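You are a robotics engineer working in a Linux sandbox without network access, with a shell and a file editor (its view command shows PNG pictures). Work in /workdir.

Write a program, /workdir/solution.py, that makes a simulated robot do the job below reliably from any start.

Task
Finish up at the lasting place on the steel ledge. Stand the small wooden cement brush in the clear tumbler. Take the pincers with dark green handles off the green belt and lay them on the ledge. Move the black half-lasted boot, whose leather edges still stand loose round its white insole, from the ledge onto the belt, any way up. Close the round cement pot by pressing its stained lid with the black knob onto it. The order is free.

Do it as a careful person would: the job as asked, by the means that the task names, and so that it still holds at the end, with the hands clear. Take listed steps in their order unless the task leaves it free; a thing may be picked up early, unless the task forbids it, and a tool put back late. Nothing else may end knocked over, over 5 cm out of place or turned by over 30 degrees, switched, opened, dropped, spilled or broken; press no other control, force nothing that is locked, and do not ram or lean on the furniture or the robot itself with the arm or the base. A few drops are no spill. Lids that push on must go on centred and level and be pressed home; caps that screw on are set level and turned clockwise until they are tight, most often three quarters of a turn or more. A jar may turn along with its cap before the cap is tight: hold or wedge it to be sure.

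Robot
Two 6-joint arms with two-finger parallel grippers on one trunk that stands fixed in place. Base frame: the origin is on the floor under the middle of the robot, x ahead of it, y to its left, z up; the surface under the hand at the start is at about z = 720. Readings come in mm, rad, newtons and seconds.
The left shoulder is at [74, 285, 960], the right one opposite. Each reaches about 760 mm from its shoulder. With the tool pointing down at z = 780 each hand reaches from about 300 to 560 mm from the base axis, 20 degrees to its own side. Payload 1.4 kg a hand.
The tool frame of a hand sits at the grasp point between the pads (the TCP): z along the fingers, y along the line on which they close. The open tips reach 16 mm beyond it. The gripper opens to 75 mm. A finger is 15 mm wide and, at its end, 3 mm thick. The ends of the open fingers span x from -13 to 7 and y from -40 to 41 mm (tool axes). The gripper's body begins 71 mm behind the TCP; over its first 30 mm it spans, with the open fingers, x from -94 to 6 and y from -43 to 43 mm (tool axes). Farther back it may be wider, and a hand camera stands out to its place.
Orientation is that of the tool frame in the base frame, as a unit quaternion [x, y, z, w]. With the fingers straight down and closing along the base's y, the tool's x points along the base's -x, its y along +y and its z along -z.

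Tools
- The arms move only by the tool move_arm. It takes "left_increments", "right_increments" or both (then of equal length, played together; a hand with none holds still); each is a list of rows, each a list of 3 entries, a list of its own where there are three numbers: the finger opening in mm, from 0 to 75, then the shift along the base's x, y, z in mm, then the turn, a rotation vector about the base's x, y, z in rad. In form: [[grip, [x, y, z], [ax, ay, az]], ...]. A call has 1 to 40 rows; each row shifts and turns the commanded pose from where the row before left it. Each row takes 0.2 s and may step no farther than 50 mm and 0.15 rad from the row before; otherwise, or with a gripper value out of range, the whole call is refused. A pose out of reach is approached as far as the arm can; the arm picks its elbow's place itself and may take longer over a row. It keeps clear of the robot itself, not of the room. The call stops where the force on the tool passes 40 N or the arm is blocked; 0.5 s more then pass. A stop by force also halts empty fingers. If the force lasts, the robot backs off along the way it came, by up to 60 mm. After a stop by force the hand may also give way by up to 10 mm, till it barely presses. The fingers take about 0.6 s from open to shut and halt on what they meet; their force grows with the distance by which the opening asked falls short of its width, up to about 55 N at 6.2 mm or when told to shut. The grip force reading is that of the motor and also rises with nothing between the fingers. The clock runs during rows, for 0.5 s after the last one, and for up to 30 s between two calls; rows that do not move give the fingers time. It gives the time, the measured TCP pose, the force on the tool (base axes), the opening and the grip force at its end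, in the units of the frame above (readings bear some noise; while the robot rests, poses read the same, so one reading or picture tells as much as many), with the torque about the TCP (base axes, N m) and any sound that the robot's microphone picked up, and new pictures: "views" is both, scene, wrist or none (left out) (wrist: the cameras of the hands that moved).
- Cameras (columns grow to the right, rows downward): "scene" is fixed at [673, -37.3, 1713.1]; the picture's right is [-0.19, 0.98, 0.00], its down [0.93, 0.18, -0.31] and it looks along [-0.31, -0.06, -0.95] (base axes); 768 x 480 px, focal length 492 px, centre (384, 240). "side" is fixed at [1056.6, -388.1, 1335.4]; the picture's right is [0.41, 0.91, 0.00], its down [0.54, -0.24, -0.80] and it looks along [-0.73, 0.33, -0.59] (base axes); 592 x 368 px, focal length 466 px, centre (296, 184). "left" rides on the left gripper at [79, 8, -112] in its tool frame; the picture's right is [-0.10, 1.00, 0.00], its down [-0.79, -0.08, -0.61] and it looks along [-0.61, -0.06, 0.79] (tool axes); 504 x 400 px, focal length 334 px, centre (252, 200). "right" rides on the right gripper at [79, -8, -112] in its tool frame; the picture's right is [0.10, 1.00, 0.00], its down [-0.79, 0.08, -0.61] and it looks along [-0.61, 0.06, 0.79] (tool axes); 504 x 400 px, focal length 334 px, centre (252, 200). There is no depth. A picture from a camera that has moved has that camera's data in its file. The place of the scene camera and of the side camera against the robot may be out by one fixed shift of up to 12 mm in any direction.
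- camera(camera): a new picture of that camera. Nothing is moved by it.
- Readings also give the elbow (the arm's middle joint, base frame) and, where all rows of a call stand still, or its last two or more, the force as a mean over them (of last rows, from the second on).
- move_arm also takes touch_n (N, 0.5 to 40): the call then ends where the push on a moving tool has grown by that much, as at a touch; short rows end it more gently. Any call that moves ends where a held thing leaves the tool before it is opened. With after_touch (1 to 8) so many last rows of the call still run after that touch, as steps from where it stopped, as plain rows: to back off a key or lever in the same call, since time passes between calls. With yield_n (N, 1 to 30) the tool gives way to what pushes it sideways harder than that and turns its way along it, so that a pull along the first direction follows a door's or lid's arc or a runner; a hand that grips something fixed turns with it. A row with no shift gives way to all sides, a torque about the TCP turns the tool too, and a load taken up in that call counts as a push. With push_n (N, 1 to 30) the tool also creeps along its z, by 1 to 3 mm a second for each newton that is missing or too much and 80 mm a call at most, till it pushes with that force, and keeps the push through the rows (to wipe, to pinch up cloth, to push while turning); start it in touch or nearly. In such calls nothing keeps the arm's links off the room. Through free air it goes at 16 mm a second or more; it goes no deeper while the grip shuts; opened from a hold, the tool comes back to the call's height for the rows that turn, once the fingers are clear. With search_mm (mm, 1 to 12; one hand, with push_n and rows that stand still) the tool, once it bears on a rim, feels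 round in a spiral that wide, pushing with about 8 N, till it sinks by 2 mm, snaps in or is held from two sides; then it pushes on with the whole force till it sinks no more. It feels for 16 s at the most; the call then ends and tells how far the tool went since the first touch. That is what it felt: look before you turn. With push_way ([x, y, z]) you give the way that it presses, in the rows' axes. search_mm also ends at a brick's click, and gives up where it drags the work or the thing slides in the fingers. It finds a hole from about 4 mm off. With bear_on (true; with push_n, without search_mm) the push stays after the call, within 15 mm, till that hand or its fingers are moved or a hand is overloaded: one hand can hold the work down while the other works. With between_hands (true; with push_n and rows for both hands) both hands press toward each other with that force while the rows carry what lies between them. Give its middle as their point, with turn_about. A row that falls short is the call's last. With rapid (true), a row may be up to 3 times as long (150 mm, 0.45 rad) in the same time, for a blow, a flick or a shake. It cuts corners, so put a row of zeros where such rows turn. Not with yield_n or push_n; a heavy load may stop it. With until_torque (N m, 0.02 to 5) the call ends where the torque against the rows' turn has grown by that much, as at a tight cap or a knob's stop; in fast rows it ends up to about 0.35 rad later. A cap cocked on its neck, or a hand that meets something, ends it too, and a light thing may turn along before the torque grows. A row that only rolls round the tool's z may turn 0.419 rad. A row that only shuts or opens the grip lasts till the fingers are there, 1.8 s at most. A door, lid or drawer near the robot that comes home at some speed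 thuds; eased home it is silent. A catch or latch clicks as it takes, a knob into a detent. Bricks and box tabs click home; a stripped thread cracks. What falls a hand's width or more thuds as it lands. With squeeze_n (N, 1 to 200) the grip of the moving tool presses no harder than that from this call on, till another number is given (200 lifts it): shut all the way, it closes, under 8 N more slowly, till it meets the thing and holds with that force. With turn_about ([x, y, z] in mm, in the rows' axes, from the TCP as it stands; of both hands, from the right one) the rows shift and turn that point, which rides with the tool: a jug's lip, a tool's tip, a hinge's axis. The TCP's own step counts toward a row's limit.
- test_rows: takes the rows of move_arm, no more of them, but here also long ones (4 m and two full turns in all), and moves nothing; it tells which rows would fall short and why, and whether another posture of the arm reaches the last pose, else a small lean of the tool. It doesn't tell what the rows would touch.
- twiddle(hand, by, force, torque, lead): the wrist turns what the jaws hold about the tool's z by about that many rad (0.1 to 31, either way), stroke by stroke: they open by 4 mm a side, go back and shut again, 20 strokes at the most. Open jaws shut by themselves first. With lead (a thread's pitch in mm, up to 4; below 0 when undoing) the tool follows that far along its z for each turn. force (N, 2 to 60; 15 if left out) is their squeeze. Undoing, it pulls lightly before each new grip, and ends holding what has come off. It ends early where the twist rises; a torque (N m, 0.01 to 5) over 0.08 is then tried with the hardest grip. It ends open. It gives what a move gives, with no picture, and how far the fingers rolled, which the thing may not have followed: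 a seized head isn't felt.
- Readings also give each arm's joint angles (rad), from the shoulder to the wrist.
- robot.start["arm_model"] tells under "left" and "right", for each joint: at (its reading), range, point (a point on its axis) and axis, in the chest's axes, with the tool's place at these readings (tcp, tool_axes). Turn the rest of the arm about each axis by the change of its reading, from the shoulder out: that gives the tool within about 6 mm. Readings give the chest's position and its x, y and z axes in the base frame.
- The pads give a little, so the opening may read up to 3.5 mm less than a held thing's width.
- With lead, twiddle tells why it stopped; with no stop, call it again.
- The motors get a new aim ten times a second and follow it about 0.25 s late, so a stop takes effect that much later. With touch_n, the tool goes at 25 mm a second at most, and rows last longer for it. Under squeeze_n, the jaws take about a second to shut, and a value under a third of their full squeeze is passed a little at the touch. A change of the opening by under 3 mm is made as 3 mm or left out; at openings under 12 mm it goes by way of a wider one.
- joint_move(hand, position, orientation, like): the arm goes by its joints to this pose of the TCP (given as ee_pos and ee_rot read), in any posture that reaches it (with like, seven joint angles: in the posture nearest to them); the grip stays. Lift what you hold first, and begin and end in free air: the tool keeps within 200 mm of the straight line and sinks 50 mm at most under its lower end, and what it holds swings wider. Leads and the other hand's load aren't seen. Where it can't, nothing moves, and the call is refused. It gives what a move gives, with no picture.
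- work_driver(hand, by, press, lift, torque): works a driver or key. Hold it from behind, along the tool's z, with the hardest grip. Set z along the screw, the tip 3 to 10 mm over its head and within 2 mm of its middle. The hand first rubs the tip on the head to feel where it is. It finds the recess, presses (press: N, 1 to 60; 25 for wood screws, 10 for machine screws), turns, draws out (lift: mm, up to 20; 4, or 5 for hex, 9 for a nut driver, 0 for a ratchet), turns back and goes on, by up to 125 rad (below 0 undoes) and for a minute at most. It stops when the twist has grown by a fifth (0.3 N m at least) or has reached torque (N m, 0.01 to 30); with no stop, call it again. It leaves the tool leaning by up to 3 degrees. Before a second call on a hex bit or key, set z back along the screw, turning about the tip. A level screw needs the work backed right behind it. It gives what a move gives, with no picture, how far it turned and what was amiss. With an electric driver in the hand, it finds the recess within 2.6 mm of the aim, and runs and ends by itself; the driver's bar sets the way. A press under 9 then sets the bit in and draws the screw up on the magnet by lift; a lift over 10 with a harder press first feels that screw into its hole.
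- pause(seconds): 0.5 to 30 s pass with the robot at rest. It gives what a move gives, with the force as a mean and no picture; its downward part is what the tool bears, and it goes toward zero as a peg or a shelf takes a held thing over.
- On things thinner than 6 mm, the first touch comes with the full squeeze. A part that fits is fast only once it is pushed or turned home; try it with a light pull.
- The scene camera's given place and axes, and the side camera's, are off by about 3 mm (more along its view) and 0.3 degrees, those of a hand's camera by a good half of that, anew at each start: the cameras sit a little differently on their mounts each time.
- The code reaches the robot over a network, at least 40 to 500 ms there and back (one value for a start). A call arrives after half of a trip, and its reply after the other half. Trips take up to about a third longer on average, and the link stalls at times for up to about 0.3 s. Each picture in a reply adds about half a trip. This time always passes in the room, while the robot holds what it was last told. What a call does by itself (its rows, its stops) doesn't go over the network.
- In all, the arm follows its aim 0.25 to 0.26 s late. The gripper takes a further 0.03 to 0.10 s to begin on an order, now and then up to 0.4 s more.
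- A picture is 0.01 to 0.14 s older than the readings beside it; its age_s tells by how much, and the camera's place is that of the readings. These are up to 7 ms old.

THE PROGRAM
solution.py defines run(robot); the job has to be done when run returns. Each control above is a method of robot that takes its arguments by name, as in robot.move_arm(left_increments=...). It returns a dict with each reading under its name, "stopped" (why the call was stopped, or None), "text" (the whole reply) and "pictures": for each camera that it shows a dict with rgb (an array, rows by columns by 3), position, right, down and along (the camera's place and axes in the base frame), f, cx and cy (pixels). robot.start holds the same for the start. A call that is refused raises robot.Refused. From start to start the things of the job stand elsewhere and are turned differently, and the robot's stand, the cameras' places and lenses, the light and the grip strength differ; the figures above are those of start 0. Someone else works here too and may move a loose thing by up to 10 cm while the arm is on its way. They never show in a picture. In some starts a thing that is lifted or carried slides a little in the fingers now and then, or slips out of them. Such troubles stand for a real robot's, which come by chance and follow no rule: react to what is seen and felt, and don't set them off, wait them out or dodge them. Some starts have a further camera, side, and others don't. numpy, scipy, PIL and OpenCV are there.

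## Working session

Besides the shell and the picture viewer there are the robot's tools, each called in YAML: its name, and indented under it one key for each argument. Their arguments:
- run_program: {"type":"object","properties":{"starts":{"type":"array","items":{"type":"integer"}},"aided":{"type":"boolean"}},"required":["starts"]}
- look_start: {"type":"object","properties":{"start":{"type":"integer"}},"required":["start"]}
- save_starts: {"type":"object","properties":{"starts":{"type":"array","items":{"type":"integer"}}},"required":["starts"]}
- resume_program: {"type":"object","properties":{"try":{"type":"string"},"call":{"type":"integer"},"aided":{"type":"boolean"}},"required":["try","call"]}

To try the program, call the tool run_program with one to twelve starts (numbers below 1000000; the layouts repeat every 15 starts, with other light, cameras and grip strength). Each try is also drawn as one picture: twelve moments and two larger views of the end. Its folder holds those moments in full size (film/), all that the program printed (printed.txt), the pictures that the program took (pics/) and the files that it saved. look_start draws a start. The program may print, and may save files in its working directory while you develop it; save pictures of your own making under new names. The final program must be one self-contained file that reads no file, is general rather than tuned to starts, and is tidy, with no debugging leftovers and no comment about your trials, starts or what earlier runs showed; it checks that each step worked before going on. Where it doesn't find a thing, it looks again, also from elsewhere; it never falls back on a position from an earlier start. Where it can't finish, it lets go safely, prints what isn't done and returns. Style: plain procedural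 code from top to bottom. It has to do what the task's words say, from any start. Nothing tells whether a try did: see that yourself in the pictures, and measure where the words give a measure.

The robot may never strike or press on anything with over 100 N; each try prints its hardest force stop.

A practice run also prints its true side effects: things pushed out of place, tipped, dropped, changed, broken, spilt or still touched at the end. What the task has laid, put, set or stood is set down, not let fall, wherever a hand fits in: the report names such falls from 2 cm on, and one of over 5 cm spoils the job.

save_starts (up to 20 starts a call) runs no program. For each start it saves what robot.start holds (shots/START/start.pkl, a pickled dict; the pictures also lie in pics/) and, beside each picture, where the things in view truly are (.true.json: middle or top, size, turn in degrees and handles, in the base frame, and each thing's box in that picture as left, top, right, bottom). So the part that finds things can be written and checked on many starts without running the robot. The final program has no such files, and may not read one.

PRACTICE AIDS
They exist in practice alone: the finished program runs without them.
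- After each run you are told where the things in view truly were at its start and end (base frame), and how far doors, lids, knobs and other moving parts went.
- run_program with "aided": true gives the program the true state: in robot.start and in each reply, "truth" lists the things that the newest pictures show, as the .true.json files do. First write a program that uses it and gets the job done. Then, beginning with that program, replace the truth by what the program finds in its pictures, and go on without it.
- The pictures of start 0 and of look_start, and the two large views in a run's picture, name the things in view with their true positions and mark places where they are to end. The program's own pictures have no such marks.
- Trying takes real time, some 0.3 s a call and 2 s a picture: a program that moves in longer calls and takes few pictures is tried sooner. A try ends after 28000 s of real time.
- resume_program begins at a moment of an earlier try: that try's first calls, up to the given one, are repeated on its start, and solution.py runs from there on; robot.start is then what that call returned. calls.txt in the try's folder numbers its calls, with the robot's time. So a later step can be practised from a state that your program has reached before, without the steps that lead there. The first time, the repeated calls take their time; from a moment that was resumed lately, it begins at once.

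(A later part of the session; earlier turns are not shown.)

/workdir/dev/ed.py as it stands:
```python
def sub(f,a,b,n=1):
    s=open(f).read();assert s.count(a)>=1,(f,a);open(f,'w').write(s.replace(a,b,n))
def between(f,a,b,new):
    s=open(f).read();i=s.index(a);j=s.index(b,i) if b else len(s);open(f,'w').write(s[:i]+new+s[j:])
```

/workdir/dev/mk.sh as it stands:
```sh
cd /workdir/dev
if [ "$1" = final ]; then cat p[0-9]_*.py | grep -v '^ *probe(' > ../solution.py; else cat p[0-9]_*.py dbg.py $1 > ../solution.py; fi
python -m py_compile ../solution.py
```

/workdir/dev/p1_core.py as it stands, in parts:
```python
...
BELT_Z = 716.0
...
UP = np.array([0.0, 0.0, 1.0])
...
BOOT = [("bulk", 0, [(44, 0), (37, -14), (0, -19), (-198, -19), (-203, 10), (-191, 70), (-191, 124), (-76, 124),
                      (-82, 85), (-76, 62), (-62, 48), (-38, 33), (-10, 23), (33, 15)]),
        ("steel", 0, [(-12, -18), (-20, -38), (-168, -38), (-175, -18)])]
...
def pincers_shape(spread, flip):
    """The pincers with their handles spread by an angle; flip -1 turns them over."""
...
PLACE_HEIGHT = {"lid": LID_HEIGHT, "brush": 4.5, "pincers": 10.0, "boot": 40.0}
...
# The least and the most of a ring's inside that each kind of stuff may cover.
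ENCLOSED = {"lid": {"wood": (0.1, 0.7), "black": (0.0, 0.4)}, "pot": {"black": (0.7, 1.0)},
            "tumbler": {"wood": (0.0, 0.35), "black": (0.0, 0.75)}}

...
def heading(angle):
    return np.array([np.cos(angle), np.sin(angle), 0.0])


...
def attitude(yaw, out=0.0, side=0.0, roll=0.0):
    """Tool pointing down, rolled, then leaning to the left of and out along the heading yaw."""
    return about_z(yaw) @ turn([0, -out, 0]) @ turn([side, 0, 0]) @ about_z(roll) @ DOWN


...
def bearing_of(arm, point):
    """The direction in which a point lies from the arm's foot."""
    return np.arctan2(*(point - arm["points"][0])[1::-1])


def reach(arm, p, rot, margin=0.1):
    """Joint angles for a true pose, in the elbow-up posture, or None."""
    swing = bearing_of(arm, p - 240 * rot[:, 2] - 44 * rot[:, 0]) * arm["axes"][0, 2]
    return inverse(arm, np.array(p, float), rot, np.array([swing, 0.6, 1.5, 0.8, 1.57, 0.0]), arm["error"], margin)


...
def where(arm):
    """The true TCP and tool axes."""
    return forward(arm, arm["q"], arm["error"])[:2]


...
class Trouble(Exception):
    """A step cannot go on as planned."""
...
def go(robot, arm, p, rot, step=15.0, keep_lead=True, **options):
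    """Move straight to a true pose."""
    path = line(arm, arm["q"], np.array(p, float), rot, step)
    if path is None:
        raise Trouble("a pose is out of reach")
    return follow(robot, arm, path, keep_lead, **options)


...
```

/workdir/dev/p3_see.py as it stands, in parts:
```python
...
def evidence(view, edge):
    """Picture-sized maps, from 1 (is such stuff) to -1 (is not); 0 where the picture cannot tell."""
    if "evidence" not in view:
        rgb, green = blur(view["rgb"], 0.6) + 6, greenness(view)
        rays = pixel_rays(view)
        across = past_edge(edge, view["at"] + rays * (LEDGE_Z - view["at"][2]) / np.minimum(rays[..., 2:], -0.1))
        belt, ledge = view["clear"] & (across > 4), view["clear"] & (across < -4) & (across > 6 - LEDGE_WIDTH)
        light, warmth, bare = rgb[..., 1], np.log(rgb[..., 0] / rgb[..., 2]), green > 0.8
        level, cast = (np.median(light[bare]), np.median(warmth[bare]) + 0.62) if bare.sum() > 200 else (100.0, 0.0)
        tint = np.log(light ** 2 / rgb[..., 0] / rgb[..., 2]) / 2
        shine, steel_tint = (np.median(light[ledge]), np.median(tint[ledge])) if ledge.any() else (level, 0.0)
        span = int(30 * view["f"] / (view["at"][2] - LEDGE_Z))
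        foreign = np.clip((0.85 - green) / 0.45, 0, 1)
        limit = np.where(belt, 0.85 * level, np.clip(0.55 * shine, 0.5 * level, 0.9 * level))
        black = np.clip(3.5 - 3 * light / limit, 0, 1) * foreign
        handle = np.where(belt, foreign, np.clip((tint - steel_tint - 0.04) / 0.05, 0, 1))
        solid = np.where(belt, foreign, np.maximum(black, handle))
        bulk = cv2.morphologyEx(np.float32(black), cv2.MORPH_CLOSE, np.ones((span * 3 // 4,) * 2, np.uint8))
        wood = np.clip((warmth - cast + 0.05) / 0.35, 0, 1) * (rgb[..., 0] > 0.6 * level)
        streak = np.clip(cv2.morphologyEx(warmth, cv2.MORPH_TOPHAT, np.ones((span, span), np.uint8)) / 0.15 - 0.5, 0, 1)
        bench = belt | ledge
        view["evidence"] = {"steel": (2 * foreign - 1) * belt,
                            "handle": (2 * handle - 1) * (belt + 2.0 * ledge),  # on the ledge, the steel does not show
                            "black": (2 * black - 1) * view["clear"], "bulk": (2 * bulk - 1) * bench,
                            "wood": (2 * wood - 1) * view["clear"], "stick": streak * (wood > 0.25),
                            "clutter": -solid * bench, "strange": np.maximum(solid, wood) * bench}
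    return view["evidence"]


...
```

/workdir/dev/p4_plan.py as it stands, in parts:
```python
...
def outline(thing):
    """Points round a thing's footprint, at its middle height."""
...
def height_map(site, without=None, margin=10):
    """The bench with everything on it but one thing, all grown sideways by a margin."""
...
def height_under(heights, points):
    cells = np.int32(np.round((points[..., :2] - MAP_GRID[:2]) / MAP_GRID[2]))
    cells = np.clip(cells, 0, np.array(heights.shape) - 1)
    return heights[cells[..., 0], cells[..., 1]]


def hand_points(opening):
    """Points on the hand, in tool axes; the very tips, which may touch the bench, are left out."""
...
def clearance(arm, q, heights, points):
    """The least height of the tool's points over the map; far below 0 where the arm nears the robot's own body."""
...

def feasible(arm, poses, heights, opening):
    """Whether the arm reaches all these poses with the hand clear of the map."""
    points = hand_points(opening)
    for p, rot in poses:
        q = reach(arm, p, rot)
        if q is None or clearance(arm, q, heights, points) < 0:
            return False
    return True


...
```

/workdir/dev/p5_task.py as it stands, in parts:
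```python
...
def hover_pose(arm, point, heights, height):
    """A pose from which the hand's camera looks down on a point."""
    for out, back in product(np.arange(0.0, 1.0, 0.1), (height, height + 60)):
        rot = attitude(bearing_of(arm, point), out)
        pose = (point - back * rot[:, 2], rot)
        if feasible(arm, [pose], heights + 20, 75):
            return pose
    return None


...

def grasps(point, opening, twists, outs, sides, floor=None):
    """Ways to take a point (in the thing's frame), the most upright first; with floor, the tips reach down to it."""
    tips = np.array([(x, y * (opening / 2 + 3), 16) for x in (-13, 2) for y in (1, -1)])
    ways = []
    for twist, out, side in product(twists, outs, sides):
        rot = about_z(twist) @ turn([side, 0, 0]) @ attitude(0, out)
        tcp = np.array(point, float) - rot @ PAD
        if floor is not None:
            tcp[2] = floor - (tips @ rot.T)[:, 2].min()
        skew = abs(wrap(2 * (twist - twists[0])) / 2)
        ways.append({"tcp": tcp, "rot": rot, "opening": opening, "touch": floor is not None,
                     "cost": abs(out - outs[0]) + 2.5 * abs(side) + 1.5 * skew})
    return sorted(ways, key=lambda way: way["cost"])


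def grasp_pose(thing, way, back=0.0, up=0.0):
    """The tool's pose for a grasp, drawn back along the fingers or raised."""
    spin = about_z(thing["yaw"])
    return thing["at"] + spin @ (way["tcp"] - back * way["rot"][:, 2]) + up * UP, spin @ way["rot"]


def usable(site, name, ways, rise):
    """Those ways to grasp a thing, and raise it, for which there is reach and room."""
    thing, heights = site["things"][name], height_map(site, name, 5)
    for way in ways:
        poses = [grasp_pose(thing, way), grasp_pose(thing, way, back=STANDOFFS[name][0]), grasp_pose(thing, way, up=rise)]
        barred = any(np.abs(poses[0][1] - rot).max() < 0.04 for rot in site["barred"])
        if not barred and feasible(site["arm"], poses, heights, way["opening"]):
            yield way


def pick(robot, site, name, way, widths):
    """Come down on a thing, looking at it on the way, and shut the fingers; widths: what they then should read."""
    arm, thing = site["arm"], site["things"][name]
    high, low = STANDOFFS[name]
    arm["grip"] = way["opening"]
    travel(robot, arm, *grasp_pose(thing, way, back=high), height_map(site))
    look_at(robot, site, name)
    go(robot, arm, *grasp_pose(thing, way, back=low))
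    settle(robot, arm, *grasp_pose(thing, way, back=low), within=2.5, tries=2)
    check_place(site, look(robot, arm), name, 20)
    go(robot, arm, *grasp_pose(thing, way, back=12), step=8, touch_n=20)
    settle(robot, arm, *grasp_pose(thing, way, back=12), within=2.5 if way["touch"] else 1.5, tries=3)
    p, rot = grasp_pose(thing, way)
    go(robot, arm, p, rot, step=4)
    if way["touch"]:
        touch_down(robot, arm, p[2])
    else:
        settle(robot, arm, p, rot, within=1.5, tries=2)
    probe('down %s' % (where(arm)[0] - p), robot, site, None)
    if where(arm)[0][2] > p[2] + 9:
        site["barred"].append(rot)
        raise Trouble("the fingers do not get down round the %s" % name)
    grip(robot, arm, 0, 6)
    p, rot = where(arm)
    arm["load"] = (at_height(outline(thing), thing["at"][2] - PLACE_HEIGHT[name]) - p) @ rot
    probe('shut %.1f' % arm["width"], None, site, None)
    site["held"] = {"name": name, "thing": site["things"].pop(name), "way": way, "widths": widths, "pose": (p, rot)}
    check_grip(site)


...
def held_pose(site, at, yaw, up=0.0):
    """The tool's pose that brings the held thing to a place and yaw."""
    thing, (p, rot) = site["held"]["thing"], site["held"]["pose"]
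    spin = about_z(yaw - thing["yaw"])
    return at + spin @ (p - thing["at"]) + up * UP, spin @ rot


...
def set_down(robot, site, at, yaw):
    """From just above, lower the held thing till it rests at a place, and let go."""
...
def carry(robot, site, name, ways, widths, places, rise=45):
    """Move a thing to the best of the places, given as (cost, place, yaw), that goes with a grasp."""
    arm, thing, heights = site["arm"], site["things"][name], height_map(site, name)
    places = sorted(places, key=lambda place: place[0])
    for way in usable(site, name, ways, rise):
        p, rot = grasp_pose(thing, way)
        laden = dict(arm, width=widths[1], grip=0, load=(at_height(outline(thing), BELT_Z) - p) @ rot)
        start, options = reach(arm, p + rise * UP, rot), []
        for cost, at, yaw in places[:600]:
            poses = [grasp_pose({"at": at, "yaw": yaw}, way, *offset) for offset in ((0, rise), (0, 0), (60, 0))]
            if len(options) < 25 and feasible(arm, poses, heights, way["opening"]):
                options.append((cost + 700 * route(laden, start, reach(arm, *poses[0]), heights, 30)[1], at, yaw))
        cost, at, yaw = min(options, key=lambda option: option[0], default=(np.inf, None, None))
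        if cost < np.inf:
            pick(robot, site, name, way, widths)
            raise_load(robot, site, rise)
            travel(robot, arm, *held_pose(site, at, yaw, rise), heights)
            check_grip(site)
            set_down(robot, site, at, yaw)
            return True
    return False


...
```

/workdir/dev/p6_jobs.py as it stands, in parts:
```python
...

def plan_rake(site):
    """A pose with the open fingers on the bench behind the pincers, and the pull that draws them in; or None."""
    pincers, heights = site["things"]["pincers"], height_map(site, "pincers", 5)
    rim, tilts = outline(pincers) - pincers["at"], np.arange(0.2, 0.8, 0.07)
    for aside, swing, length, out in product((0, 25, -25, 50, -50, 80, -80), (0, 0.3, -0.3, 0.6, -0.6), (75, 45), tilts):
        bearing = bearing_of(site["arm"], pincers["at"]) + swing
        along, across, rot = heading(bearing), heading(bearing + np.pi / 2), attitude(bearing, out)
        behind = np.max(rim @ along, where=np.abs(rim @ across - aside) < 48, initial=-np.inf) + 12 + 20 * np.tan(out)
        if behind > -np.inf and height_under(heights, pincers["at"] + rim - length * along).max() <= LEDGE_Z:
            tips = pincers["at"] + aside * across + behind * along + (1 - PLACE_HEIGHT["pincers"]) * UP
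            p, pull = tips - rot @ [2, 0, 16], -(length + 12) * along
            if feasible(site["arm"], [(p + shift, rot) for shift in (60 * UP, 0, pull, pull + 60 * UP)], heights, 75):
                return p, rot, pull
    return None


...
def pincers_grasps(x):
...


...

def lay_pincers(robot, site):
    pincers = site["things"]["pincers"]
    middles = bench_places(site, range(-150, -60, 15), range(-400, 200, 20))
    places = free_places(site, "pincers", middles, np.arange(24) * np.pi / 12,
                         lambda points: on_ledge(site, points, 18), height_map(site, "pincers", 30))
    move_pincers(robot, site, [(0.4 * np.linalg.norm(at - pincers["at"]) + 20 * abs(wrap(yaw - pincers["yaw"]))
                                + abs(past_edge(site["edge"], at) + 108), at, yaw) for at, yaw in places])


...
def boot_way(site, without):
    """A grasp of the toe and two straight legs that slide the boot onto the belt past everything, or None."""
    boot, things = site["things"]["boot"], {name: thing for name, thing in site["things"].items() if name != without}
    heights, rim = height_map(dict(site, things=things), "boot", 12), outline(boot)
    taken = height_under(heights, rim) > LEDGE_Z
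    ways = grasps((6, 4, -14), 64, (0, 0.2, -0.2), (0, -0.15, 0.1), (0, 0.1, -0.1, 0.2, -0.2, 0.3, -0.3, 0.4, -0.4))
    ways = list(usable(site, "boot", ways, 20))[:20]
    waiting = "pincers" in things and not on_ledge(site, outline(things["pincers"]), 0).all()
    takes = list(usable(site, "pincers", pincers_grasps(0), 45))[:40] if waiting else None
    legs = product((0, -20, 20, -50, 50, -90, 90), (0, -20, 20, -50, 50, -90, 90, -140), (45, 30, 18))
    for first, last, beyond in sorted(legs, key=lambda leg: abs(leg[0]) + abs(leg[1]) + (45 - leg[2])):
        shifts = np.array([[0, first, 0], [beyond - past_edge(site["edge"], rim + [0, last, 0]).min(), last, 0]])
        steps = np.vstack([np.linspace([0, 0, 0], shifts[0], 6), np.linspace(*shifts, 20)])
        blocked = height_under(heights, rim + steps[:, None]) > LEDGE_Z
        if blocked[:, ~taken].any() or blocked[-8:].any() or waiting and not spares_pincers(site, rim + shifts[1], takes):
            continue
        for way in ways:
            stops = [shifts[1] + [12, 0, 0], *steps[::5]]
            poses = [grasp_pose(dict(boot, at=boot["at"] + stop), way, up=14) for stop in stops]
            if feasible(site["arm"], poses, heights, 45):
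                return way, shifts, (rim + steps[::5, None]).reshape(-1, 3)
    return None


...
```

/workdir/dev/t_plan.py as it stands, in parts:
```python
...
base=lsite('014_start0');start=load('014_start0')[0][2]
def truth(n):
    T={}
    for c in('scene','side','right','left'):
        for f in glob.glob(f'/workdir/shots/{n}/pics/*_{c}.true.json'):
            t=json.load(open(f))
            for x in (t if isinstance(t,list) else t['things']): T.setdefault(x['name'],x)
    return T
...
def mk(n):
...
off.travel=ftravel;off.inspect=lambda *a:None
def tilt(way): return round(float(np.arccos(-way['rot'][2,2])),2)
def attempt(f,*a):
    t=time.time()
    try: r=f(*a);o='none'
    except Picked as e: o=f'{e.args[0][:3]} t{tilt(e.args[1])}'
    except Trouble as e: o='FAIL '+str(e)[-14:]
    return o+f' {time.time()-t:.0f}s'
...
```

```bash
cd /workdir/dev; cat > /tmp/e.py <<'P'
exec(open('ed.py').read())
# brush only on the bench
sub('p3_see.py','''"wood": (2 * wood - 1) * view["clear"], "stick": streak * (wood > 0.25),''','''"brown": (2 * wood - 1) * view["clear"], "wood": (2 * wood - 1) * bench,
                            "stick": streak * (wood > 0.25),''')
sub('p1_core.py','''{"lid": {"wood": (0.1, 0.7)''','''{"lid": {"brown": (0.1, 0.7)''')
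sub('p1_core.py','''"tumbler": {"wood": (0.0, 0.35)''','''"tumbler": {"brown": (0.0, 0.35)''')
# margins
sub('p4_plan.py','''def feasible(arm, poses, heights, opening):
    """Whether the arm reaches all these poses with the hand clear of the map."""''','''def feasible(arm, poses, heights, opening, margin=0.1):
    """Whether the arm reaches all these poses, its joints a margin from their ends, with the hand clear of the map."""''')
sub('p4_plan.py','q = reach(arm, p, rot)\n        if q is None or','q = reach(arm, p, rot, margin)\n        if q is None or')
sub('p5_task.py','''    for out, back in product(np.arange(0.0, 1.0, 0.1), (height, height + 60)):
        rot = attitude(bearing_of(arm, point), out)
        pose = (point - back * rot[:, 2], rot)
        if feasible(arm, [pose], heights + 20, 75):''','''    for margin, out, back in product((0.25, 0.1), np.arange(0.0, 1.0, 0.1), (height, height + 60)):
        rot = attitude(bearing_of(arm, point), out)
        pose = (point - back * rot[:, 2], rot)
        if feasible(arm, [pose], heights + 20, 75, margin):''')
sub('p5_task.py','''def grasps(point, opening, twists, outs, sides, floor=None):''','''def grasps(point, opening, twists, outs, sides, floor=None, margin=0.1):''')
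sub('p5_task.py','''"opening": opening, "touch": floor is not None,
''','''"opening": opening, "touch": floor is not None, "margin": margin,
''')
sub('p5_task.py','''feasible(site["arm"], poses, heights, way["opening"]):
            yield way''','''feasible(site["arm"], poses, heights, way["opening"], way["margin"]):
            yield way''')
sub('p5_task.py','''feasible(arm, poses, heights, way["opening"]):
                options''','''feasible(arm, poses, heights, way["opening"], way["margin"]):
                options''')
sub('p5_task.py','''    if where(arm)[0][2] > p[2] + 9:''','''    if where(arm)[0][2] > p[2] + (4 if way["touch"] else 9):''')
between('p6_jobs.py','def plan_rake(site):','def lay_pincers(robot, site):','''def pincers_grasps(margin=0.2):
    """Ways to take both handles at the balance point."""
    twists = [flip + skew for flip in (0, np.pi) for skew in (0, 0.12, -0.12)]
    outs = (0, 0.1, -0.1, 0.2, -0.2, 0.3, -0.3, 0.4, -0.4, 0.5, -0.5, 0.6, 0.7, 0.76)
    return grasps((4, 0, 0), 75, twists, outs, (0, 0.06, -0.06), -PLACE_HEIGHT["pincers"], margin)


def narrow_grasps(pincers, margin):
    """Ways to take the neck or a single handle: with the fingers close together, the tool can lean out sideways."""
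    spots = [((38, 0), 0.0, 54, 0.2)]
    for stuff, _, points in pincers["shape"]:
        if stuff == "handle":
            spots.append((points[1:].mean(0), np.arctan2(*(points[1] - points[2])[::-1]), 36, 0.36))
    ways = []
    for point, yaw, opening, lean in spots:
        twists = [yaw + flip + skew for flip in (0, np.pi) for skew in (0, 0.15, -0.15)]
        ways += grasps((*point, 0), opening, twists, (0, 0.2, -0.2, 0.4, -0.4, 0.6, 0.76), np.linspace(-lean, lean, 7),
                       -PLACE_HEIGHT["pincers"], margin)
    return sorted(ways, key=lambda way: way["cost"])


def fetch_pincers(robot, site):
    """Drag pincers that lie too far out for a sound grasp nearer; tells whether there was a way."""
    arm, pincers, heights = site["arm"], site["things"]["pincers"], height_map(site, "pincers")
    bearing, rim = bearing_of(arm, pincers["at"]), outline(pincers)
    pulls = [-length * heading(bearing + swing) for length, swing in product((90, 60, 40), (0, 0.4, -0.4, 0.8, -0.8))]
    pulls = [pull for pull in pulls if height_under(heights, rim + np.linspace(pull / 3, pull, 3)[:, None]).max() <= BELT_Z]
    for margin in (0.2, 0.1):
        for way, pull in product(usable(site, "pincers", narrow_grasps(pincers, margin), 10), pulls):
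            goal = pincers["at"] + pull
            if feasible(arm, [grasp_pose(dict(pincers, at=goal), way, back) for back in (0, 60)], heights, way["opening"]):
                pick(robot, site, "pincers", way, (5, 40))
                go(robot, arm, *held_pose(site, goal, pincers["yaw"], 6), step=7, keep_lead=False)
                set_down(robot, site, goal, pincers["yaw"])
                return True
    return False


def move_pincers(robot, site, places):
    ways = list(usable(site, "pincers", pincers_grasps(), 45))
    if not ways and fetch_pincers(robot, site):
        return
    if not carry(robot, site, "pincers", ways + pincers_grasps(0.1), (28, 56), places):
        raise Trouble("there is no way to take the pincers and lay them down")


''')
sub('p6_jobs.py','pincers_grasps(0), 45))[:40]','pincers_grasps(), 45))[:40]')
P
python /tmp/e.py; sed -i 's/^def tilt/def _t(): pass\ndef tilt/' t_plan.py; sed -i "s/o=f'{e.args\[0\]\[:3\]} t{tilt(e.args\[1\])}'/o=f'{e.args[0][:3]} t{tilt(e.args[1])} o{e.args[1][\"opening\"]} m{e.args[1][\"margin\"]}'/" t_plan.py; time python t_plan.py
```

```text
0 sh[0. 0.] pot[ 279. -412.] pin[ 609. -128.] -170 | lid t0.1 sw-0.3 | boot: pin t0.4 o75 m0.2 2s | lay: pin t0.4 o75 m0.2 1s
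1 sh[0. 0.] pot[ 360. -408.] pin[ 577. -117.] -15 | lid t0.1 sw-0.1 | boot: pin t0.4 o75 m0.2 2s | lay: pin t0.4 o75 m0.2 1s
2 sh[0. 0.] pot[ 292. -404.] pin[ 692. -154.] -138 | lid t0.1 sw-0.2 | boot: pin t0.76 o75 m0.2 2s | lay: pin t0.76 o75 m0.2 1s
3 sh[0. 0.] pot[ 330. -380.] pin[ 607. -213.] 117 | lid t0.1 sw-0.1 | boot: pin t0.4 o75 m0.2 2s | lay: pin t0.4 o75 m0.2 1s
4 sh[ 50. -50.] pot[ 388. -522.] pin[ 615. -219.] -104 | lid t0.17 sw-0.3 | boot: pin t0.4 o75 m0.2 2s | lay: pin t0.4 o75 m0.2 1s
5 sh[50. 50.] pot[ 352. -342.] pin[ 579. -127.] -74 | lid t0.1 sw-0.0 | boot: pin t0.2 o54 m0.2 2s | lay: pin t0.2 o54 m0.2 1s
6 sh[50.  0.] pot[ 353. -393.] pin[ 622. -225.] 99 | lid t0.17 sw-0.1 | boot: pin t0.2 o54 m0.2 2s | lay: pin t0.2 o54 m0.2 1s
7 sh[0. 0.] pot[ 334. -504.] pin[ 589. -101.] 155 | lid t0.1 sw-0.4 | boot: boo t0.1 o64 m0.1 1s | lay: pin t0.5 o75 m0.2 1s
8 sh[0. 0.] pot[ 259. -433.] pin[ 654. -153.] 173 | lid t0.1 sw-0.4 | boot: pin t0.6 o75 m0.2 2s | lay: pin t0.6 o75 m0.2 1s
9 sh[0. 0.] pot[ 240. -411.] pin[ 589. -134.] -37 | lid t0.1 sw0.2 | boot: pin t0.5 o75 m0.2 2s | lay: pin t0.5 o75 m0.2 1s
10 sh[-50.   0.] pot[ 252. -407.] pin[ 549. -130.] -161 | lid t0.1 sw-0.3 | boot: pin t0.2 o75 m0.2 2s | lay: pin t0.2 o75 m0.2 1s
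11 sh[  0. -50.] pot[ 296. -466.] pin[ 603. -123.] 175 | lid t0.1 sw-0.3 | boot: boo t0.15 o64 m0.1 1s | lay: pin t0.5 o75 m0.2 1s
12 sh[50. 50.] pot[ 296. -396.] pin[ 608. -116.] 108 | lid t0.1 sw-0.3 | boot: pin t0.2 o54 m0.1 2s | lay: pin t0.2 o54 m0.1 1s
13 sh[  0. -50.] pot[ 309. -445.] pin[ 657. -110.] -174 | lid t0.1 sw-0.2 | boot: boo t0.1 o64 m0.1 1s | lay: pin t0.7 o75 m0.2 1s
14 sh[  0. -50.] pot[ 361. -496.] pin[ 557. -158.] 170 | lid t0.1 sw-0.3 | boot: boo t0.1 o64 m0.1 1s | lay: pin t0.2 o75 m0.2 1s
real	0m39.321s
user	0m39.356s
sys	0m0.091s
```

```bash
cd /workdir/dev; cat > /tmp/b.py <<'P'
import sys;sys.path.insert(0,'/workdir/dev')
from t_plan import *
for n in (5,6,12):
    s,sh=mk(n);th=s['things'];arm=s['arm'];t=th['pincers']
    th['lid'].update(at=th['pot']['at']+5*UP,top=815.,on_pot=True);th['brush']={'at':th['tumbler']['at'],'radius':55,'top':905.}
    H=height_map(s,'pincers',5);print(n,np.degrees(arm['range']).round().tolist())
    k=0
    for w in narrow_grasps(t,0.1):
        P=[grasp_pose(t,w),grasp_pose(t,w,back=90),grasp_pose(t,w,up=10)]
        Q=[reach(arm,*p) for p in P]
        if any(q is None for q in Q): continue
        C=[clearance(arm,q,H,hand_points(w['opening'])) for q in Q]
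        if np.degrees(min(q[2] for q in Q))>42 and k<9:
            k+=1;print(' ',w['opening'],w['tcp'].round(),f"c{w['cost']:.2f} t{tilt(w)} side{w['rot'][2,1]:.2f}",np.degrees(Q[0]).round(),np.degrees([q[2] for q in Q]).round(),np.round(C))
P
python /tmp/b.py
```

```text
5 [[-148.0, 173.0], [-88.0, 118.0], [2.0, 175.0], [-88.0, 88.0], [2.0, 178.0], [-118.0, 118.0]]
  54 [33. -1. 10.] c0.33 t0.13 side0.13 [10. 73. 46. 54. 89. 84.] [46. 47. 46.] [ 7. 96. 17.]
  54 [43. -1. 10.] c0.33 t0.13 side-0.13 [ 19.  72.  47.  53.  90. -87.] [47. 48. 47.] [ 7. 96. 17.]
  54 [33. -2. 12.] c0.50 t0.2 side0.20 [10. 67. 57. 44. 89. 84.] [57. 61. 57.] [ 7. 95. 17.]
  54 [43. -2. 12.] c0.50 t0.2 side-0.20 [ 19.  67.  58.  44.  91. -87.] [58. 62. 58.] [ 7. 95. 17.]
  54 [31. -1. 10.] c0.53 t0.24 side0.13 [ 14.  71.  48.  53. 101.  88.] [48. 48. 48.] [ 6. 94. 16.]
  54 [45. -1. 10.] c0.53 t0.24 side-0.13 [ 15.  71.  48.  54.  78. -91.] [48. 47. 48.] [ 6. 94. 16.]
  54 [41. -1. 12.] c0.53 t0.24 side-0.13 [ 22.  75.  42.  56. 102. -83.] [42. 43. 42.] [ 7. 94. 17.]
  54 [33. -0. 10.] c0.56 t0.13 side0.13 [11. 71. 50. 51. 90. 93.] [50. 51. 50.] [ 7. 96. 17.]
  54 [43. -0. 10.] c0.56 t0.13 side-0.13 [ 18.  70.  51.  51.  89. -96.] [51. 52. 51.] [ 7. 96. 17.]
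6 [[-148.0, 173.0], [-88.0, 118.0], [2.0, 175.0], [-88.0, 88.0], [2.0, 178.0], [-118.0, 118.0]]
  54 [43.  2. 12.] c0.50 t0.2 side0.20 [ 7. 74. 44. 51. 90. 89.] [44. 50. 44.] [ 7. 95. 17.]
  54 [31.  2. 12.] c0.70 t0.28 side-0.20 [ 12.  73.  45.  50.  79. -87.] [45. 50. 44.] [ 6. 93. 16.]
  54 [45.  2. 12.] c0.70 t0.28 side0.20 [ 11.  73.  44.  52. 102.  93.] [44. 48. 44.] [ 6. 93. 16.]
  54 [33.  1. 12.] c0.72 t0.2 side-0.20 [ 15.  73.  46.  50.  90. -92.] [46. 51. 46.] [ 7. 95. 17.]
  54 [43.  1. 12.] c0.73 t0.2 side0.20 [ 8. 72. 49. 49. 92. 98.] [49. 54. 48.] [ 7. 95. 17.]
  54 [30.  1. 11.] c0.90 t0.44 side-0.20 [  8.  73.  44.  51.  67. -91.] [44. 47. 44.] [ 6. 87. 16.]
  54 [31.  1. 12.] c0.92 t0.28 side-0.20 [ 11.  74.  43.  53.  77. -96.] [43. 46. 43.] [ 6. 93. 16.]
  54 [35.  1. 14.] c0.92 t0.28 side-0.20 [ 19.  75.  44.  50. 102. -88.] [44. 50. 44.] [ 7. 93. 17.]
  54 [32.  3. 12.] c0.92 t0.28 side-0.20 [ 13.  72.  45.  48.  81. -78.] [45. 52. 45.] [ 6. 93. 16.]
12 [[-148.0, 173.0], [-88.0, 118.0], [2.0, 175.0], [-88.0, 88.0], [2.0, 178.0], [-118.0, 118.0]]
  54 [41.  1. 14.] c0.93 t0.28 side0.20 [16. 75. 43. 49. 80. 96.] [43. 51. 43.] [ 7. 93. 17.]
  54 [30.  2. 11.] c1.12 t0.44 side-0.20 [ 20.  74.  43.  47.  70. -79.] [43. 51. 43.] [ 6. 87. 16.]
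  54 [39.  2. 15.] c1.13 t0.44 side0.20 [12. 78. 42. 47. 68. 93.] [42. 51. 43.] [ 6. 88. 16.]
  54 [29.  2. 10.] c1.32 t0.63 side-0.20 [ 16.  73.  47.  44.  57. -82.] [47. 52. 46.] [ 5. 77. 15.]
  54 [28.  2.  9.] c1.48 t0.78 side-0.20 [ 13.  75.  46.  44.  47. -84.] [46. 48. 46.] [ 4. 68. 14.]
```

```bash
cd /workdir/dev; python - <<'P'
exec(open('ed.py').read())
sub('t_plan.py',"def truth(n):","_p=base['things']['pincers'];_p['shape']=pincers_shape(0.23,1 if _p['shape'][-1][2][:,1].mean()<0 else -1);base['things']['boot']['shape']=BOOT\ndef truth(n):")
P
sed -i 's/if np.degrees(min(q\[2\] for q in Q))>42 and k<9/if np.degrees(min(q[2] for q in Q))>47 and k<5/' /tmp/b.py; python /tmp/b.py
```

```text
5 [[-148.0, 173.0], [-88.0, 118.0], [2.0, 175.0], [-88.0, 88.0], [2.0, 178.0], [-118.0, 118.0]]
  36 [-75. -38.   8.] c0.30 t0.12 side0.12 [22. 64. 64. 45. 90. 91.] [64. 64. 64.] [ 7. 96. 17.]
  36 [-65. -37.   8.] c0.30 t0.12 side-0.12 [ 31.  66.  60.  47.  91. -80.] [60. 60. 60.] [ 7. 85. 17.]
  54 [43. -1. 10.] c0.33 t0.13 side-0.13 [ 19.  72.  47.  53.  90. -87.] [47. 48. 47.] [ 7. 96. 17.]
  36 [-73. -37.   8.] c0.42 t0.2 side0.00 [18. 70. 54. 55. 79. 96.] [54. 49. 54.] [ 7. 95. 17.]
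  54 [33. -2. 12.] c0.50 t0.2 side0.20 [10. 67. 57. 44. 89. 84.] [57. 61. 57.] [ 7. 95. 17.]
6 [[-148.0, 173.0], [-88.0, 118.0], [2.0, 175.0], [-88.0, 88.0], [2.0, 178.0], [-118.0, 118.0]]
  36 [-72.  38.   8.] c0.30 t0.12 side-0.12 [  5.  70.  52.  51.  90. -87.] [52. 52. 52.] [ 7. 96. 17.]
  36 [-62.  37.   8.] c0.30 t0.12 side0.12 [-4. 71. 50. 52. 89. 84.] [50. 51. 50.] [ 7. 96. 17.]
  36 [-73.  38.   8.] c0.50 t0.23 side-0.12 [  1.  69.  52.  52.  78. -91.] [52. 51. 52.] [ 6. 94. 16.]
  36 [-70.  38.  11.] c0.50 t0.23 side-0.12 [  8.  73.  48.  53. 102. -84.] [48. 48. 48.] [ 7. 94. 17.]
  36 [-60.  36.   8.] c0.50 t0.23 side0.12 [ -0.  69.  53.  51. 101.  88.] [53. 52. 53.] [ 6. 94. 16.]
12 [[-148.0, 173.0], [-88.0, 118.0], [2.0, 175.0], [-88.0, 88.0], [2.0, 178.0], [-118.0, 118.0]]
  36 [-72.  37.   8.] c0.52 t0.12 side-0.12 [ 16.  71.  49.  53.  89. -94.] [49. 49. 49.] [ 7. 96. 17.]
  36 [-62.  36.   8.] c0.53 t0.12 side0.12 [ 8. 71. 50. 52. 91. 95.] [50. 50. 50.] [ 7. 96. 17.]
  36 [-71.  39.  11.] c0.60 t0.24 side-0.24 [ 16.  64.  64.  38.  91. -85.] [64. 69. 64.] [ 7. 94. 17.]
  36 [-62.  38.  11.] c0.60 t0.24 side0.24 [ 7. 64. 64. 38. 89. 86.] [64. 70. 64.] [ 7. 94. 17.]
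  36 [-70.  37.  11.] c0.72 t0.23 side-0.12 [ 19.  72.  50.  51. 101. -90.] [50. 51. 49.] [ 7. 94. 17.]
```

```bash
cd /workdir/dev; sh mk.sh
```

```text
(no output)
```

run_program:
  starts: [162,156,155,150,151,153]

```text
start 162: the program ran to its end; ended at 471 s after 277 calls; force stops 0; side effects: none; picture: runs/023_start162/film.png
truly, at the start (base frame, mm): cement brush middle [507.0, -260.0, 720.0], turned 0.0 degrees; tea glass top [315.0, 220.0, 732.0], turned 62.0 degrees; lasting pincers middle [602.0, -112.0, 724.0], turned 101.0 degrees; steel ledge top [357.0, 400.0, 720.0], turned 0.0 degrees; half-lasted boot middle [380.0, -131.0, 755.0], turned -89.0 degrees; cement pot middle [296.0, -395.0, 751.0], turned -103.0 degrees; outer ball margin of the first open boot middle [297.0, -153.0, 799.0], turned to 72.0 degrees (shut 0.0, open 125.0); outer heel margin of the first open boot middle [296.0, -80.0, 790.0], turned to 72.0 degrees (shut 0.0, open 125.0); inner ball margin of the first open boot middle [291.0, -159.0, 731.0], turned to 72.0 degrees (shut 0.0, open 125.0); inner heel margin of the first open boot middle [291.0, -85.0, 730.0], turned to 72.0 degrees (shut 0.0, open 125.0); tumbler middle [315.0, 220.0, 766.0], turned 62.0 degrees; cement pot lid middle [560.0, -350.0, 733.0], turned 0.0 degrees; lasted boot middle [566.0, 166.0, 749.0], turned 84.0 degrees; green pincer handle middle [628.0, -114.0, 724.0], turned to 12.9 degrees (shut 0.0, open 32.0)
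truly, at the end (base frame, mm): cement brush middle [325.0, 253.0, 816.0], turned 169.0 degrees; tea glass top [316.0, 222.0, 732.0], turned 62.0 degrees; lasting pincers middle [365.0, -263.0, 728.0], turned 119.0 degrees; steel ledge top [357.0, 400.0, 720.0], turned 0.0 degrees; half-lasted boot middle [620.0, -122.0, 751.0], turned -82.0 degrees; cement pot middle [310.0, -403.0, 751.0], turned -98.0 degrees; cement pot lid middle [310.0, -403.0, 792.0], turned -14.0 degrees; flask cap middle [202.0, 772.0, 636.0], turned 0.0 degrees; green pincer handle middle [379.0, -268.0, 728.0], turned to -0.0 degrees (shut 0.0, open 32.0); tumbler middle [316.0, 222.0, 766.0], turned 62.0 degrees; lasted boot middle [576.0, 496.0, 779.0], turned -19.0 degrees
truly, parts that move: outer ball margin of the first open boot turns from 0 (shut) to 125 (open) degrees: 72 at the start, 71.8 to 72 on the way, 71.8 at the end; outer heel margin of the first open boot turns from 0 (shut) to 125 (open) degrees: 72 at the start, 71.8 to 72 on the way, 71.8 at the end; inner ball margin of the first open boot turns from 0 (shut) to 125 (open) degrees: 72 at the start, 72 to 72.2 on the way, 72.2 at the end; inner heel margin of the first open boot turns from 0 (shut) to 125 (open) degrees: 72 at the start, 69.7 to 72.1 on the way, 70.1 at the end; green pincer handle turns from 0 (shut) to 32 (open) degrees: 12.9 at the start, -0 to 12.9 on the way, -0 at the end; start button slides from 0 (shut) to 4 (open) mm: -0 at the start, -0 to -0 on the way, -0 at the end; belt direction switch turns from -40 (shut) to 40 (open) degrees: -40 at the start, -40 to -40 on the way, -40 at the end; stop button slides from 0 (shut) to 4 (open) mm: -0 at the start, -0 to -0 on the way, -0 at the end
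All done.

start 156: the program ran to its end; ended at 417 s after 280 calls; force stops 0; side effects: none; picture: runs/023_start156/film.png
truly, at the start (base frame, mm): cement brush middle [507.0, -310.0, 720.0], turned 0.0 degrees; tea glass top [285.0, 201.0, 732.0], turned 166.0 degrees; lasting pincers middle [617.0, -220.0, 724.0], turned 92.0 degrees; steel ledge top [357.0, 350.0, 720.0], turned 0.0 degrees; half-lasted boot middle [380.0, -181.0, 755.0], turned -89.0 degrees; cement pot middle [353.0, -392.0, 751.0], turned 99.0 degrees; outer ball margin of the first open boot middle [297.0, -203.0, 799.0], turned to 72.0 degrees (shut 0.0, open 125.0); outer heel margin of the first open boot middle [296.0, -130.0, 790.0], turned to 72.0 degrees (shut 0.0, open 125.0); tumbler middle [285.0, 201.0, 766.0], turned 166.0 degrees; inner ball margin of the first open boot middle [291.0, -209.0, 731.0], turned to 72.0 degrees (shut 0.0, open 125.0); inner heel margin of the first open boot middle [291.0, -135.0, 730.0], turned to 72.0 degrees (shut 0.0, open 125.0); cement pot lid middle [560.0, -400.0, 733.0], turned 0.0 degrees; lasted boot middle [566.0, 116.0, 749.0], turned 84.0 degrees; green pincer handle middle [642.0, -226.0, 724.0], turned to 12.9 degrees (shut 0.0, open 32.0)
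truly, at the end (base frame, mm): cement brush middle [298.0, 236.0, 816.0], turned 166.0 degrees; tea glass top [286.0, 205.0, 732.0], turned 166.0 degrees; lasting pincers middle [359.0, -207.0, 728.0], turned 121.0 degrees; steel ledge top [357.0, 350.0, 720.0], turned 0.0 degrees; half-lasted boot middle [615.0, -174.0, 751.0], turned -82.0 degrees; cement pot middle [352.0, -391.0, 751.0], turned 99.0 degrees; cement pot lid middle [352.0, -391.0, 792.0], turned -9.0 degrees
truly, parts that move: outer ball margin of the first open boot turns from 0 (shut) to 125 (open) degrees: 72 at the start, 71.9 to 73.5 on the way, 73.2 at the end; outer heel margin of the first open boot turns from 0 (shut) to 125 (open) degrees: 72 at the start, 71.8 to 72 on the way, 71.8 at the end; inner ball margin of the first open boot turns from 0 (shut) to 125 (open) degrees: 72 at the start, 72 to 85.9 on the way, 75.3 at the end; inner heel margin of the first open boot turns from 0 (shut) to 125 (open) degrees: 72 at the start, 72 to 72.2 on the way, 72.2 at the end; green pincer handle turns from 0 (shut) to 32 (open) degrees: 12.9 at the start, -0 to 12.9 on the way, -0 at the end; start button slides from 0 (shut) to 4 (open) mm: -0 at the start, -0 to -0 on the way, -0 at the end; stop button slides from 0 (shut) to 4 (open) mm: -0 at the start, -0 to -0 on the way, -0 at the end; belt speed dial turns from -60 (shut) to 60 (open) degrees: -60 at the start, -60 to -60 on the way, -60 at the end
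Trouble in standing the brush in the tumbler: the arm stopped: stopped in row 8 (right hand): the held thing left the tool; the commanded pose is now the measured one
All done.

start 155: the program ran to its end; ended at 494 s after 303 calls; force stops 0; side effects: none; picture: runs/023_start155/film.png
truly, at the start (base frame, mm): cement brush middle [507.0, -260.0, 720.0], turned 0.0 degrees; tea glass top [410.0, 115.0, 732.0], turned -100.0 degrees; lasting pincers middle [585.0, -131.0, 724.0], turned -81.0 degrees; steel ledge top [357.0, 400.0, 720.0], turned 0.0 degrees; half-lasted boot middle [380.0, -131.0, 755.0], turned -89.0 degrees; cement pot middle [352.0, -341.0, 751.0], turned -95.0 degrees; outer ball margin of the first open boot middle [297.0, -153.0, 799.0], turned to 72.0 degrees (shut 0.0, open 125.0); outer heel margin of the first open boot middle [296.0, -80.0, 790.0], turned to 72.0 degrees (shut 0.0, open 125.0); inner ball margin of the first open boot middle [291.0, -159.0, 731.0], turned to 72.0 degrees (shut 0.0, open 125.0); inner heel margin of the first open boot middle [291.0, -85.0, 730.0], turned to 72.0 degrees (shut 0.0, open 125.0); tumbler middle [410.0, 115.0, 766.0], turned -100.0 degrees; green pincer handle middle [559.0, -128.0, 724.0], turned to 12.9 degrees (shut 0.0, open 32.0); cement pot lid middle [560.0, -350.0, 733.0], turned 0.0 degrees; lasted boot middle [566.0, 166.0, 749.0], turned 84.0 degrees
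truly, at the end (base frame, mm): cement brush middle [430.0, 145.0, 816.0], turned 155.0 degrees; tea glass top [412.0, 117.0, 732.0], turned -100.0 degrees; lasting pincers middle [365.0, -184.0, 728.0], turned -47.0 degrees; steel ledge top [357.0, 400.0, 720.0], turned 0.0 degrees; half-lasted boot middle [621.0, -128.0, 751.0], turned -88.0 degrees; cement pot middle [360.0, -340.0, 751.0], turned -98.0 degrees; cement pot lid middle [360.0, -340.0, 792.0], turned -2.0 degrees; flask cap middle [202.0, 772.0, 636.0], turned 0.0 degrees
truly, parts that move: outer ball margin of the first open boot turns from 0 (shut) to 125 (open) degrees: 72 at the start, 71.8 to 72 on the way, 71.8 at the end; outer heel margin of the first open boot turns from 0 (shut) to 125 (open) degrees: 72 at the start, 71.8 to 72 on the way, 71.8 at the end; inner ball margin of the first open boot turns from 0 (shut) to 125 (open) degrees: 72 at the start, 72 to 72.2 on the way, 72.2 at the end; inner heel margin of the first open boot turns from 0 (shut) to 125 (open) degrees: 72 at the start, 69.7 to 72.1 on the way, 70.1 at the end; green pincer handle turns from 0 (shut) to 32 (open) degrees: 12.9 at the start, -0 to 12.9 on the way, 0 at the end; start button slides from 0 (shut) to 4 (open) mm: -0 at the start, -0 to -0 on the way, -0 at the end; belt direction switch turns from -40 (shut) to 40 (open) degrees: -40 at the start, -40 to -40 on the way, -40 at the end; stop button slides from 0 (shut) to 4 (open) mm: -0 at the start, -0 to -0 on the way, -0 at the end
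All done.

start 150: the program ran to its end; ended at 349 s after 210 calls; force stops 0; side effects: none; picture: runs/023_start150/film.png
truly, at the start (base frame, mm): cement brush middle [457.0, -310.0, 720.0], turned 0.0 degrees; tea glass top [245.0, 147.0, 732.0], turned -98.0 degrees; lasting pincers middle [604.0, -134.0, 724.0], turned -177.0 degrees; steel ledge top [307.0, 350.0, 720.0], turned 0.0 degrees; half-lasted boot middle [330.0, -181.0, 755.0], turned -89.0 degrees; green belt top [690.0, 150.0, 716.0], turned 0.0 degrees; cement pot middle [279.0, -411.0, 751.0], turned -172.0 degrees; outer ball margin of the first open boot middle [247.0, -203.0, 799.0], turned to 72.0 degrees (shut 0.0, open 125.0); outer heel margin of the first open boot middle [246.0, -130.0, 790.0], turned to 72.0 degrees (shut 0.0, open 125.0); tumbler middle [245.0, 147.0, 766.0], turned -98.0 degrees; inner heel margin of the first open boot middle [241.0, -135.0, 730.0], turned to 72.0 degrees (shut 0.0, open 125.0); lasted boot middle [516.0, 116.0, 749.0], turned 84.0 degrees; cement pot lid middle [510.0, -400.0, 733.0], turned 0.0 degrees; green pincer handle middle [609.0, -109.0, 724.0], turned to 12.9 degrees (shut 0.0, open 32.0)
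truly, at the end (base frame, mm): cement brush middle [249.0, 181.0, 816.0], turned 171.0 degrees; tea glass top [245.0, 148.0, 732.0], turned -98.0 degrees; lasting pincers middle [304.0, -258.0, 728.0], turned -135.0 degrees; steel ledge top [307.0, 350.0, 720.0], turned 0.0 degrees; half-lasted boot middle [569.0, -178.0, 751.0], turned -87.0 degrees; green belt top [690.0, 150.0, 716.0], turned 0.0 degrees; cement pot middle [279.0, -410.0, 751.0], turned -171.0 degrees; cement pot lid middle [279.0, -410.0, 792.0], turned -13.0 degrees; flask cap middle [152.0, 722.0, 636.0], turned 0.0 degrees; green pincer handle middle [305.0, -243.0, 728.0], turned to 0.0 degrees (shut 0.0, open 32.0); lasted boot middle [526.0, 446.0, 779.0], turned -19.0 degrees; lasted boot middle [543.0, 638.0, 779.0], turned 2.0 degrees; start button middle [551.0, -717.0, 788.0], slid to -0.0 (shut 0.0, open 4.0)
truly, parts that move: outer ball margin of the first open boot turns from 0 (shut) to 125 (open) degrees: 72 at the start, 71.8 to 72 on the way, 71.8 at the end; outer heel margin of the first open boot turns from 0 (shut) to 125 (open) degrees: 72 at the start, 71.8 to 72 on the way, 71.8 at the end; inner heel margin of the first open boot turns from 0 (shut) to 125 (open) degrees: 72 at the start, 72 to 72.1 on the way, 72.1 at the end; green pincer handle turns from 0 (shut) to 32 (open) degrees: 12.9 at the start, -0 to 12.9 on the way, 0 at the end; start button slides from 0 (shut) to 4 (open) mm: -0 at the start, -0 to -0 on the way, -0 at the end; belt direction switch turns from -40 (shut) to 40 (open) degrees: -40 at the start, -40 to -40 on the way, -40 at the end; stop button slides from 0 (shut) to 4 (open) mm: -0 at the start, -0 to -0 on the way, -0 at the end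; inner ball margin of the first open boot turns from 0 (shut) to 125 (open) degrees: 72.1 at the start, 72.1 to 72.1 on the way, 72.1 at the end
All done.

start 151: the program ran to its end; ended at 825 s after 519 calls; force stops 0; side effects: none; picture: runs/023_start151/film.png
truly, at the start (base frame, mm): cement brush middle [457.0, -310.0, 720.0], turned 0.0 degrees; tea glass top [232.0, 25.0, 732.0], turned 0.0 degrees; lasting pincers middle [583.0, -114.0, 724.0], turned -22.0 degrees; steel ledge top [307.0, 350.0, 720.0], turned 0.0 degrees; half-lasted boot middle [330.0, -181.0, 755.0], turned -89.0 degrees; cement pot middle [360.0, -407.0, 751.0], turned 108.0 degrees; outer ball margin of the first open boot middle [247.0, -203.0, 799.0], turned to 72.0 degrees (shut 0.0, open 125.0); tumbler middle [232.0, 25.0, 766.0], turned 0.0 degrees; outer heel margin of the first open boot middle [246.0, -130.0, 790.0], turned to 72.0 degrees (shut 0.0, open 125.0); inner ball margin of the first open boot middle [241.0, -209.0, 731.0], turned to 72.0 degrees (shut 0.0, open 125.0); inner heel margin of the first open boot middle [241.0, -135.0, 730.0], turned to 72.0 degrees (shut 0.0, open 125.0); cement pot lid middle [510.0, -400.0, 733.0], turned 0.0 degrees; lasted boot middle [516.0, 116.0, 749.0], turned 84.0 degrees; green pincer handle middle [567.0, -135.0, 724.0], turned to 12.9 degrees (shut 0.0, open 32.0)
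truly, at the end (base frame, mm): cement brush middle [468.0, -283.0, 720.0], turned -27.0 degrees; tea glass top [232.0, 25.0, 732.0], turned 0.0 degrees; lasting pincers middle [310.0, 181.0, 728.0], turned 87.0 degrees; steel ledge top [307.0, 350.0, 720.0], turned 0.0 degrees; half-lasted boot middle [330.0, -181.0, 755.0], turned -89.0 degrees; cement pot middle [360.0, -407.0, 751.0], turned 108.0 degrees; cement pot lid middle [360.0, -407.0, 792.0], turned -7.0 degrees; outer ball margin of the first open boot middle [247.0, -203.0, 799.0], turned to 72.0 degrees (shut 0.0, open 125.0); lasted boot middle [526.0, 446.0, 779.0], turned -19.0 degrees; lasted boot middle [543.0, 638.0, 779.0], turned 2.0 degrees; inner ball margin of the first open boot middle [241.0, -209.0, 731.0], turned to 72.0 degrees (shut 0.0, open 125.0)
truly, parts that move: outer ball margin of the first open boot turns from 0 (shut) to 125 (open) degrees: 72 at the start, 72 to 72 on the way, 72 at the end; outer heel margin of the first open boot turns from 0 (shut) to 125 (open) degrees: 72 at the start, 72 to 72 on the way, 72 at the end; inner ball margin of the first open boot turns from 0 (shut) to 125 (open) degrees: 72 at the start, 72 to 72 on the way, 72 at the end; inner heel margin of the first open boot turns from 0 (shut) to 125 (open) degrees: 72 at the start, 72 to 72 on the way, 72 at the end; green pincer handle turns from 0 (shut) to 32 (open) degrees: 12.9 at the start, -0 to 12.9 on the way, 0 at the end; belt speed dial turns from -60 (shut) to 60 (open) degrees: -60 at the start, -60 to -60 on the way, -60 at the end; start button slides from 0 (shut) to 4 (open) mm: -0 at the start, -0 to -0 on the way, -0 at the end; belt direction switch turns from -40 (shut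) to 40 (open) degrees: -40 at the start, -40 to -40 on the way, -40 at the end
Trouble in standing the brush in the tumbler: the arm stopped: stopped in row 10 (right hand): the held thing left the tool; the commanded pose is now the measured one
Trouble in moving the boot onto the belt: there is no room for the boot on the belt
Trouble in moving the boot onto the belt: there is no room for the boot on the belt
Trouble in moving the boot onto the belt: there is no room for the boot on the belt
Trouble in moving the boot onto the belt: there is no room for the boot on the belt
Trouble in moving the boot onto the belt: there is no room for the boot on the belt
Trouble in moving the boot onto the belt: there is no room for the boot on the belt
Trouble in moving the boot onto the belt: there is no room for the boot on the belt
Trouble in moving the boot onto the belt: there is no room for the boot on the belt
Trouble in moving the boot onto the belt: there is no room for the boot on the belt
Trouble in moving the boot onto the belt: there is no room for the boot on the belt
Trouble in moving the boot onto the belt: there is no room for the boot on the belt
Trouble in moving the boot onto the belt: there is no room for the boot on the belt
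Not done: standing the brush in the tumbler; moving the boot onto the belt

start 153: the program ran to its end; ended at 493 s after 304 calls; force stops 0; side effects: none; picture: runs/023_start153/film.png
truly, at the start (base frame, mm): cement brush middle [457.0, -310.0, 720.0], turned 0.0 degrees; lasting pincers middle [600.0, -210.0, 724.0], turned 110.0 degrees; steel ledge top [307.0, 350.0, 720.0], turned 0.0 degrees; half-lasted boot middle [330.0, -181.0, 755.0], turned -89.0 degrees; cement pot middle [330.0, -379.0, 751.0], turned -102.0 degrees; tumbler middle [233.0, 29.0, 766.0], turned 1.0 degrees; outer ball margin of the first open boot middle [247.0, -203.0, 799.0], turned to 72.0 degrees (shut 0.0, open 125.0); outer heel margin of the first open boot middle [246.0, -130.0, 790.0], turned to 72.0 degrees (shut 0.0, open 125.0); inner ball margin of the first open boot middle [241.0, -209.0, 731.0], turned to 72.0 degrees (shut 0.0, open 125.0); inner heel margin of the first open boot middle [241.0, -135.0, 730.0], turned to 72.0 degrees (shut 0.0, open 125.0); lasted boot middle [516.0, 116.0, 749.0], turned 84.0 degrees; cement pot lid middle [510.0, -400.0, 733.0], turned 0.0 degrees
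truly, at the end (base frame, mm): cement brush middle [243.0, 65.0, 815.0], turned 166.0 degrees; tea glass top [235.0, 33.0, 732.0], turned 2.0 degrees; lasting pincers middle [322.0, -176.0, 728.0], turned 104.0 degrees; steel ledge top [307.0, 350.0, 720.0], turned 0.0 degrees; half-lasted boot middle [558.0, -166.0, 751.0], turned -75.0 degrees; cement pot middle [330.0, -381.0, 751.0], turned -103.0 degrees; cement pot lid middle [330.0, -381.0, 792.0], turned -3.0 degrees; lasted boot middle [526.0, 446.0, 779.0], turned -19.0 degrees; lasted boot middle [543.0, 638.0, 779.0], turned 2.0 degrees
truly, parts that move: outer ball margin of the first open boot turns from 0 (shut) to 125 (open) degrees: 72 at the start, 71.8 to 72 on the way, 71.8 at the end; outer heel margin of the first open boot turns from 0 (shut) to 125 (open) degrees: 72 at the start, 71.8 to 72 on the way, 71.8 at the end; inner ball margin of the first open boot turns from 0 (shut) to 125 (open) degrees: 72 at the start, 72 to 72.2 on the way, 72.2 at the end; inner heel margin of the first open boot turns from 0 (shut) to 125 (open) degrees: 72 at the start, 72 to 72.2 on the way, 72.2 at the end; green pincer handle turns from 0 (shut) to 32 (open) degrees: 12.9 at the start, -0 to 12.9 on the way, -0 at the end; belt direction switch turns from -40 (shut) to 40 (open) degrees: -40 at the start, -40 to -40 on the way, -40 at the end; start button slides from 0 (shut) to 4 (open) mm: -0 at the start, -0 to -0 on the way, -0 at the end
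Trouble in laying the pincers on the ledge: the arm stopped: stopped in row 5 (right hand): the held thing left the tool; the commanded pose is now the measured one
Trouble in laying the pincers on the ledge: the arm stopped: stopped in row 2 (right hand): the held thing left the tool; the commanded pose is now the measured one
Trouble in laying the pincers on the ledge: there is no clear way
All done.
```

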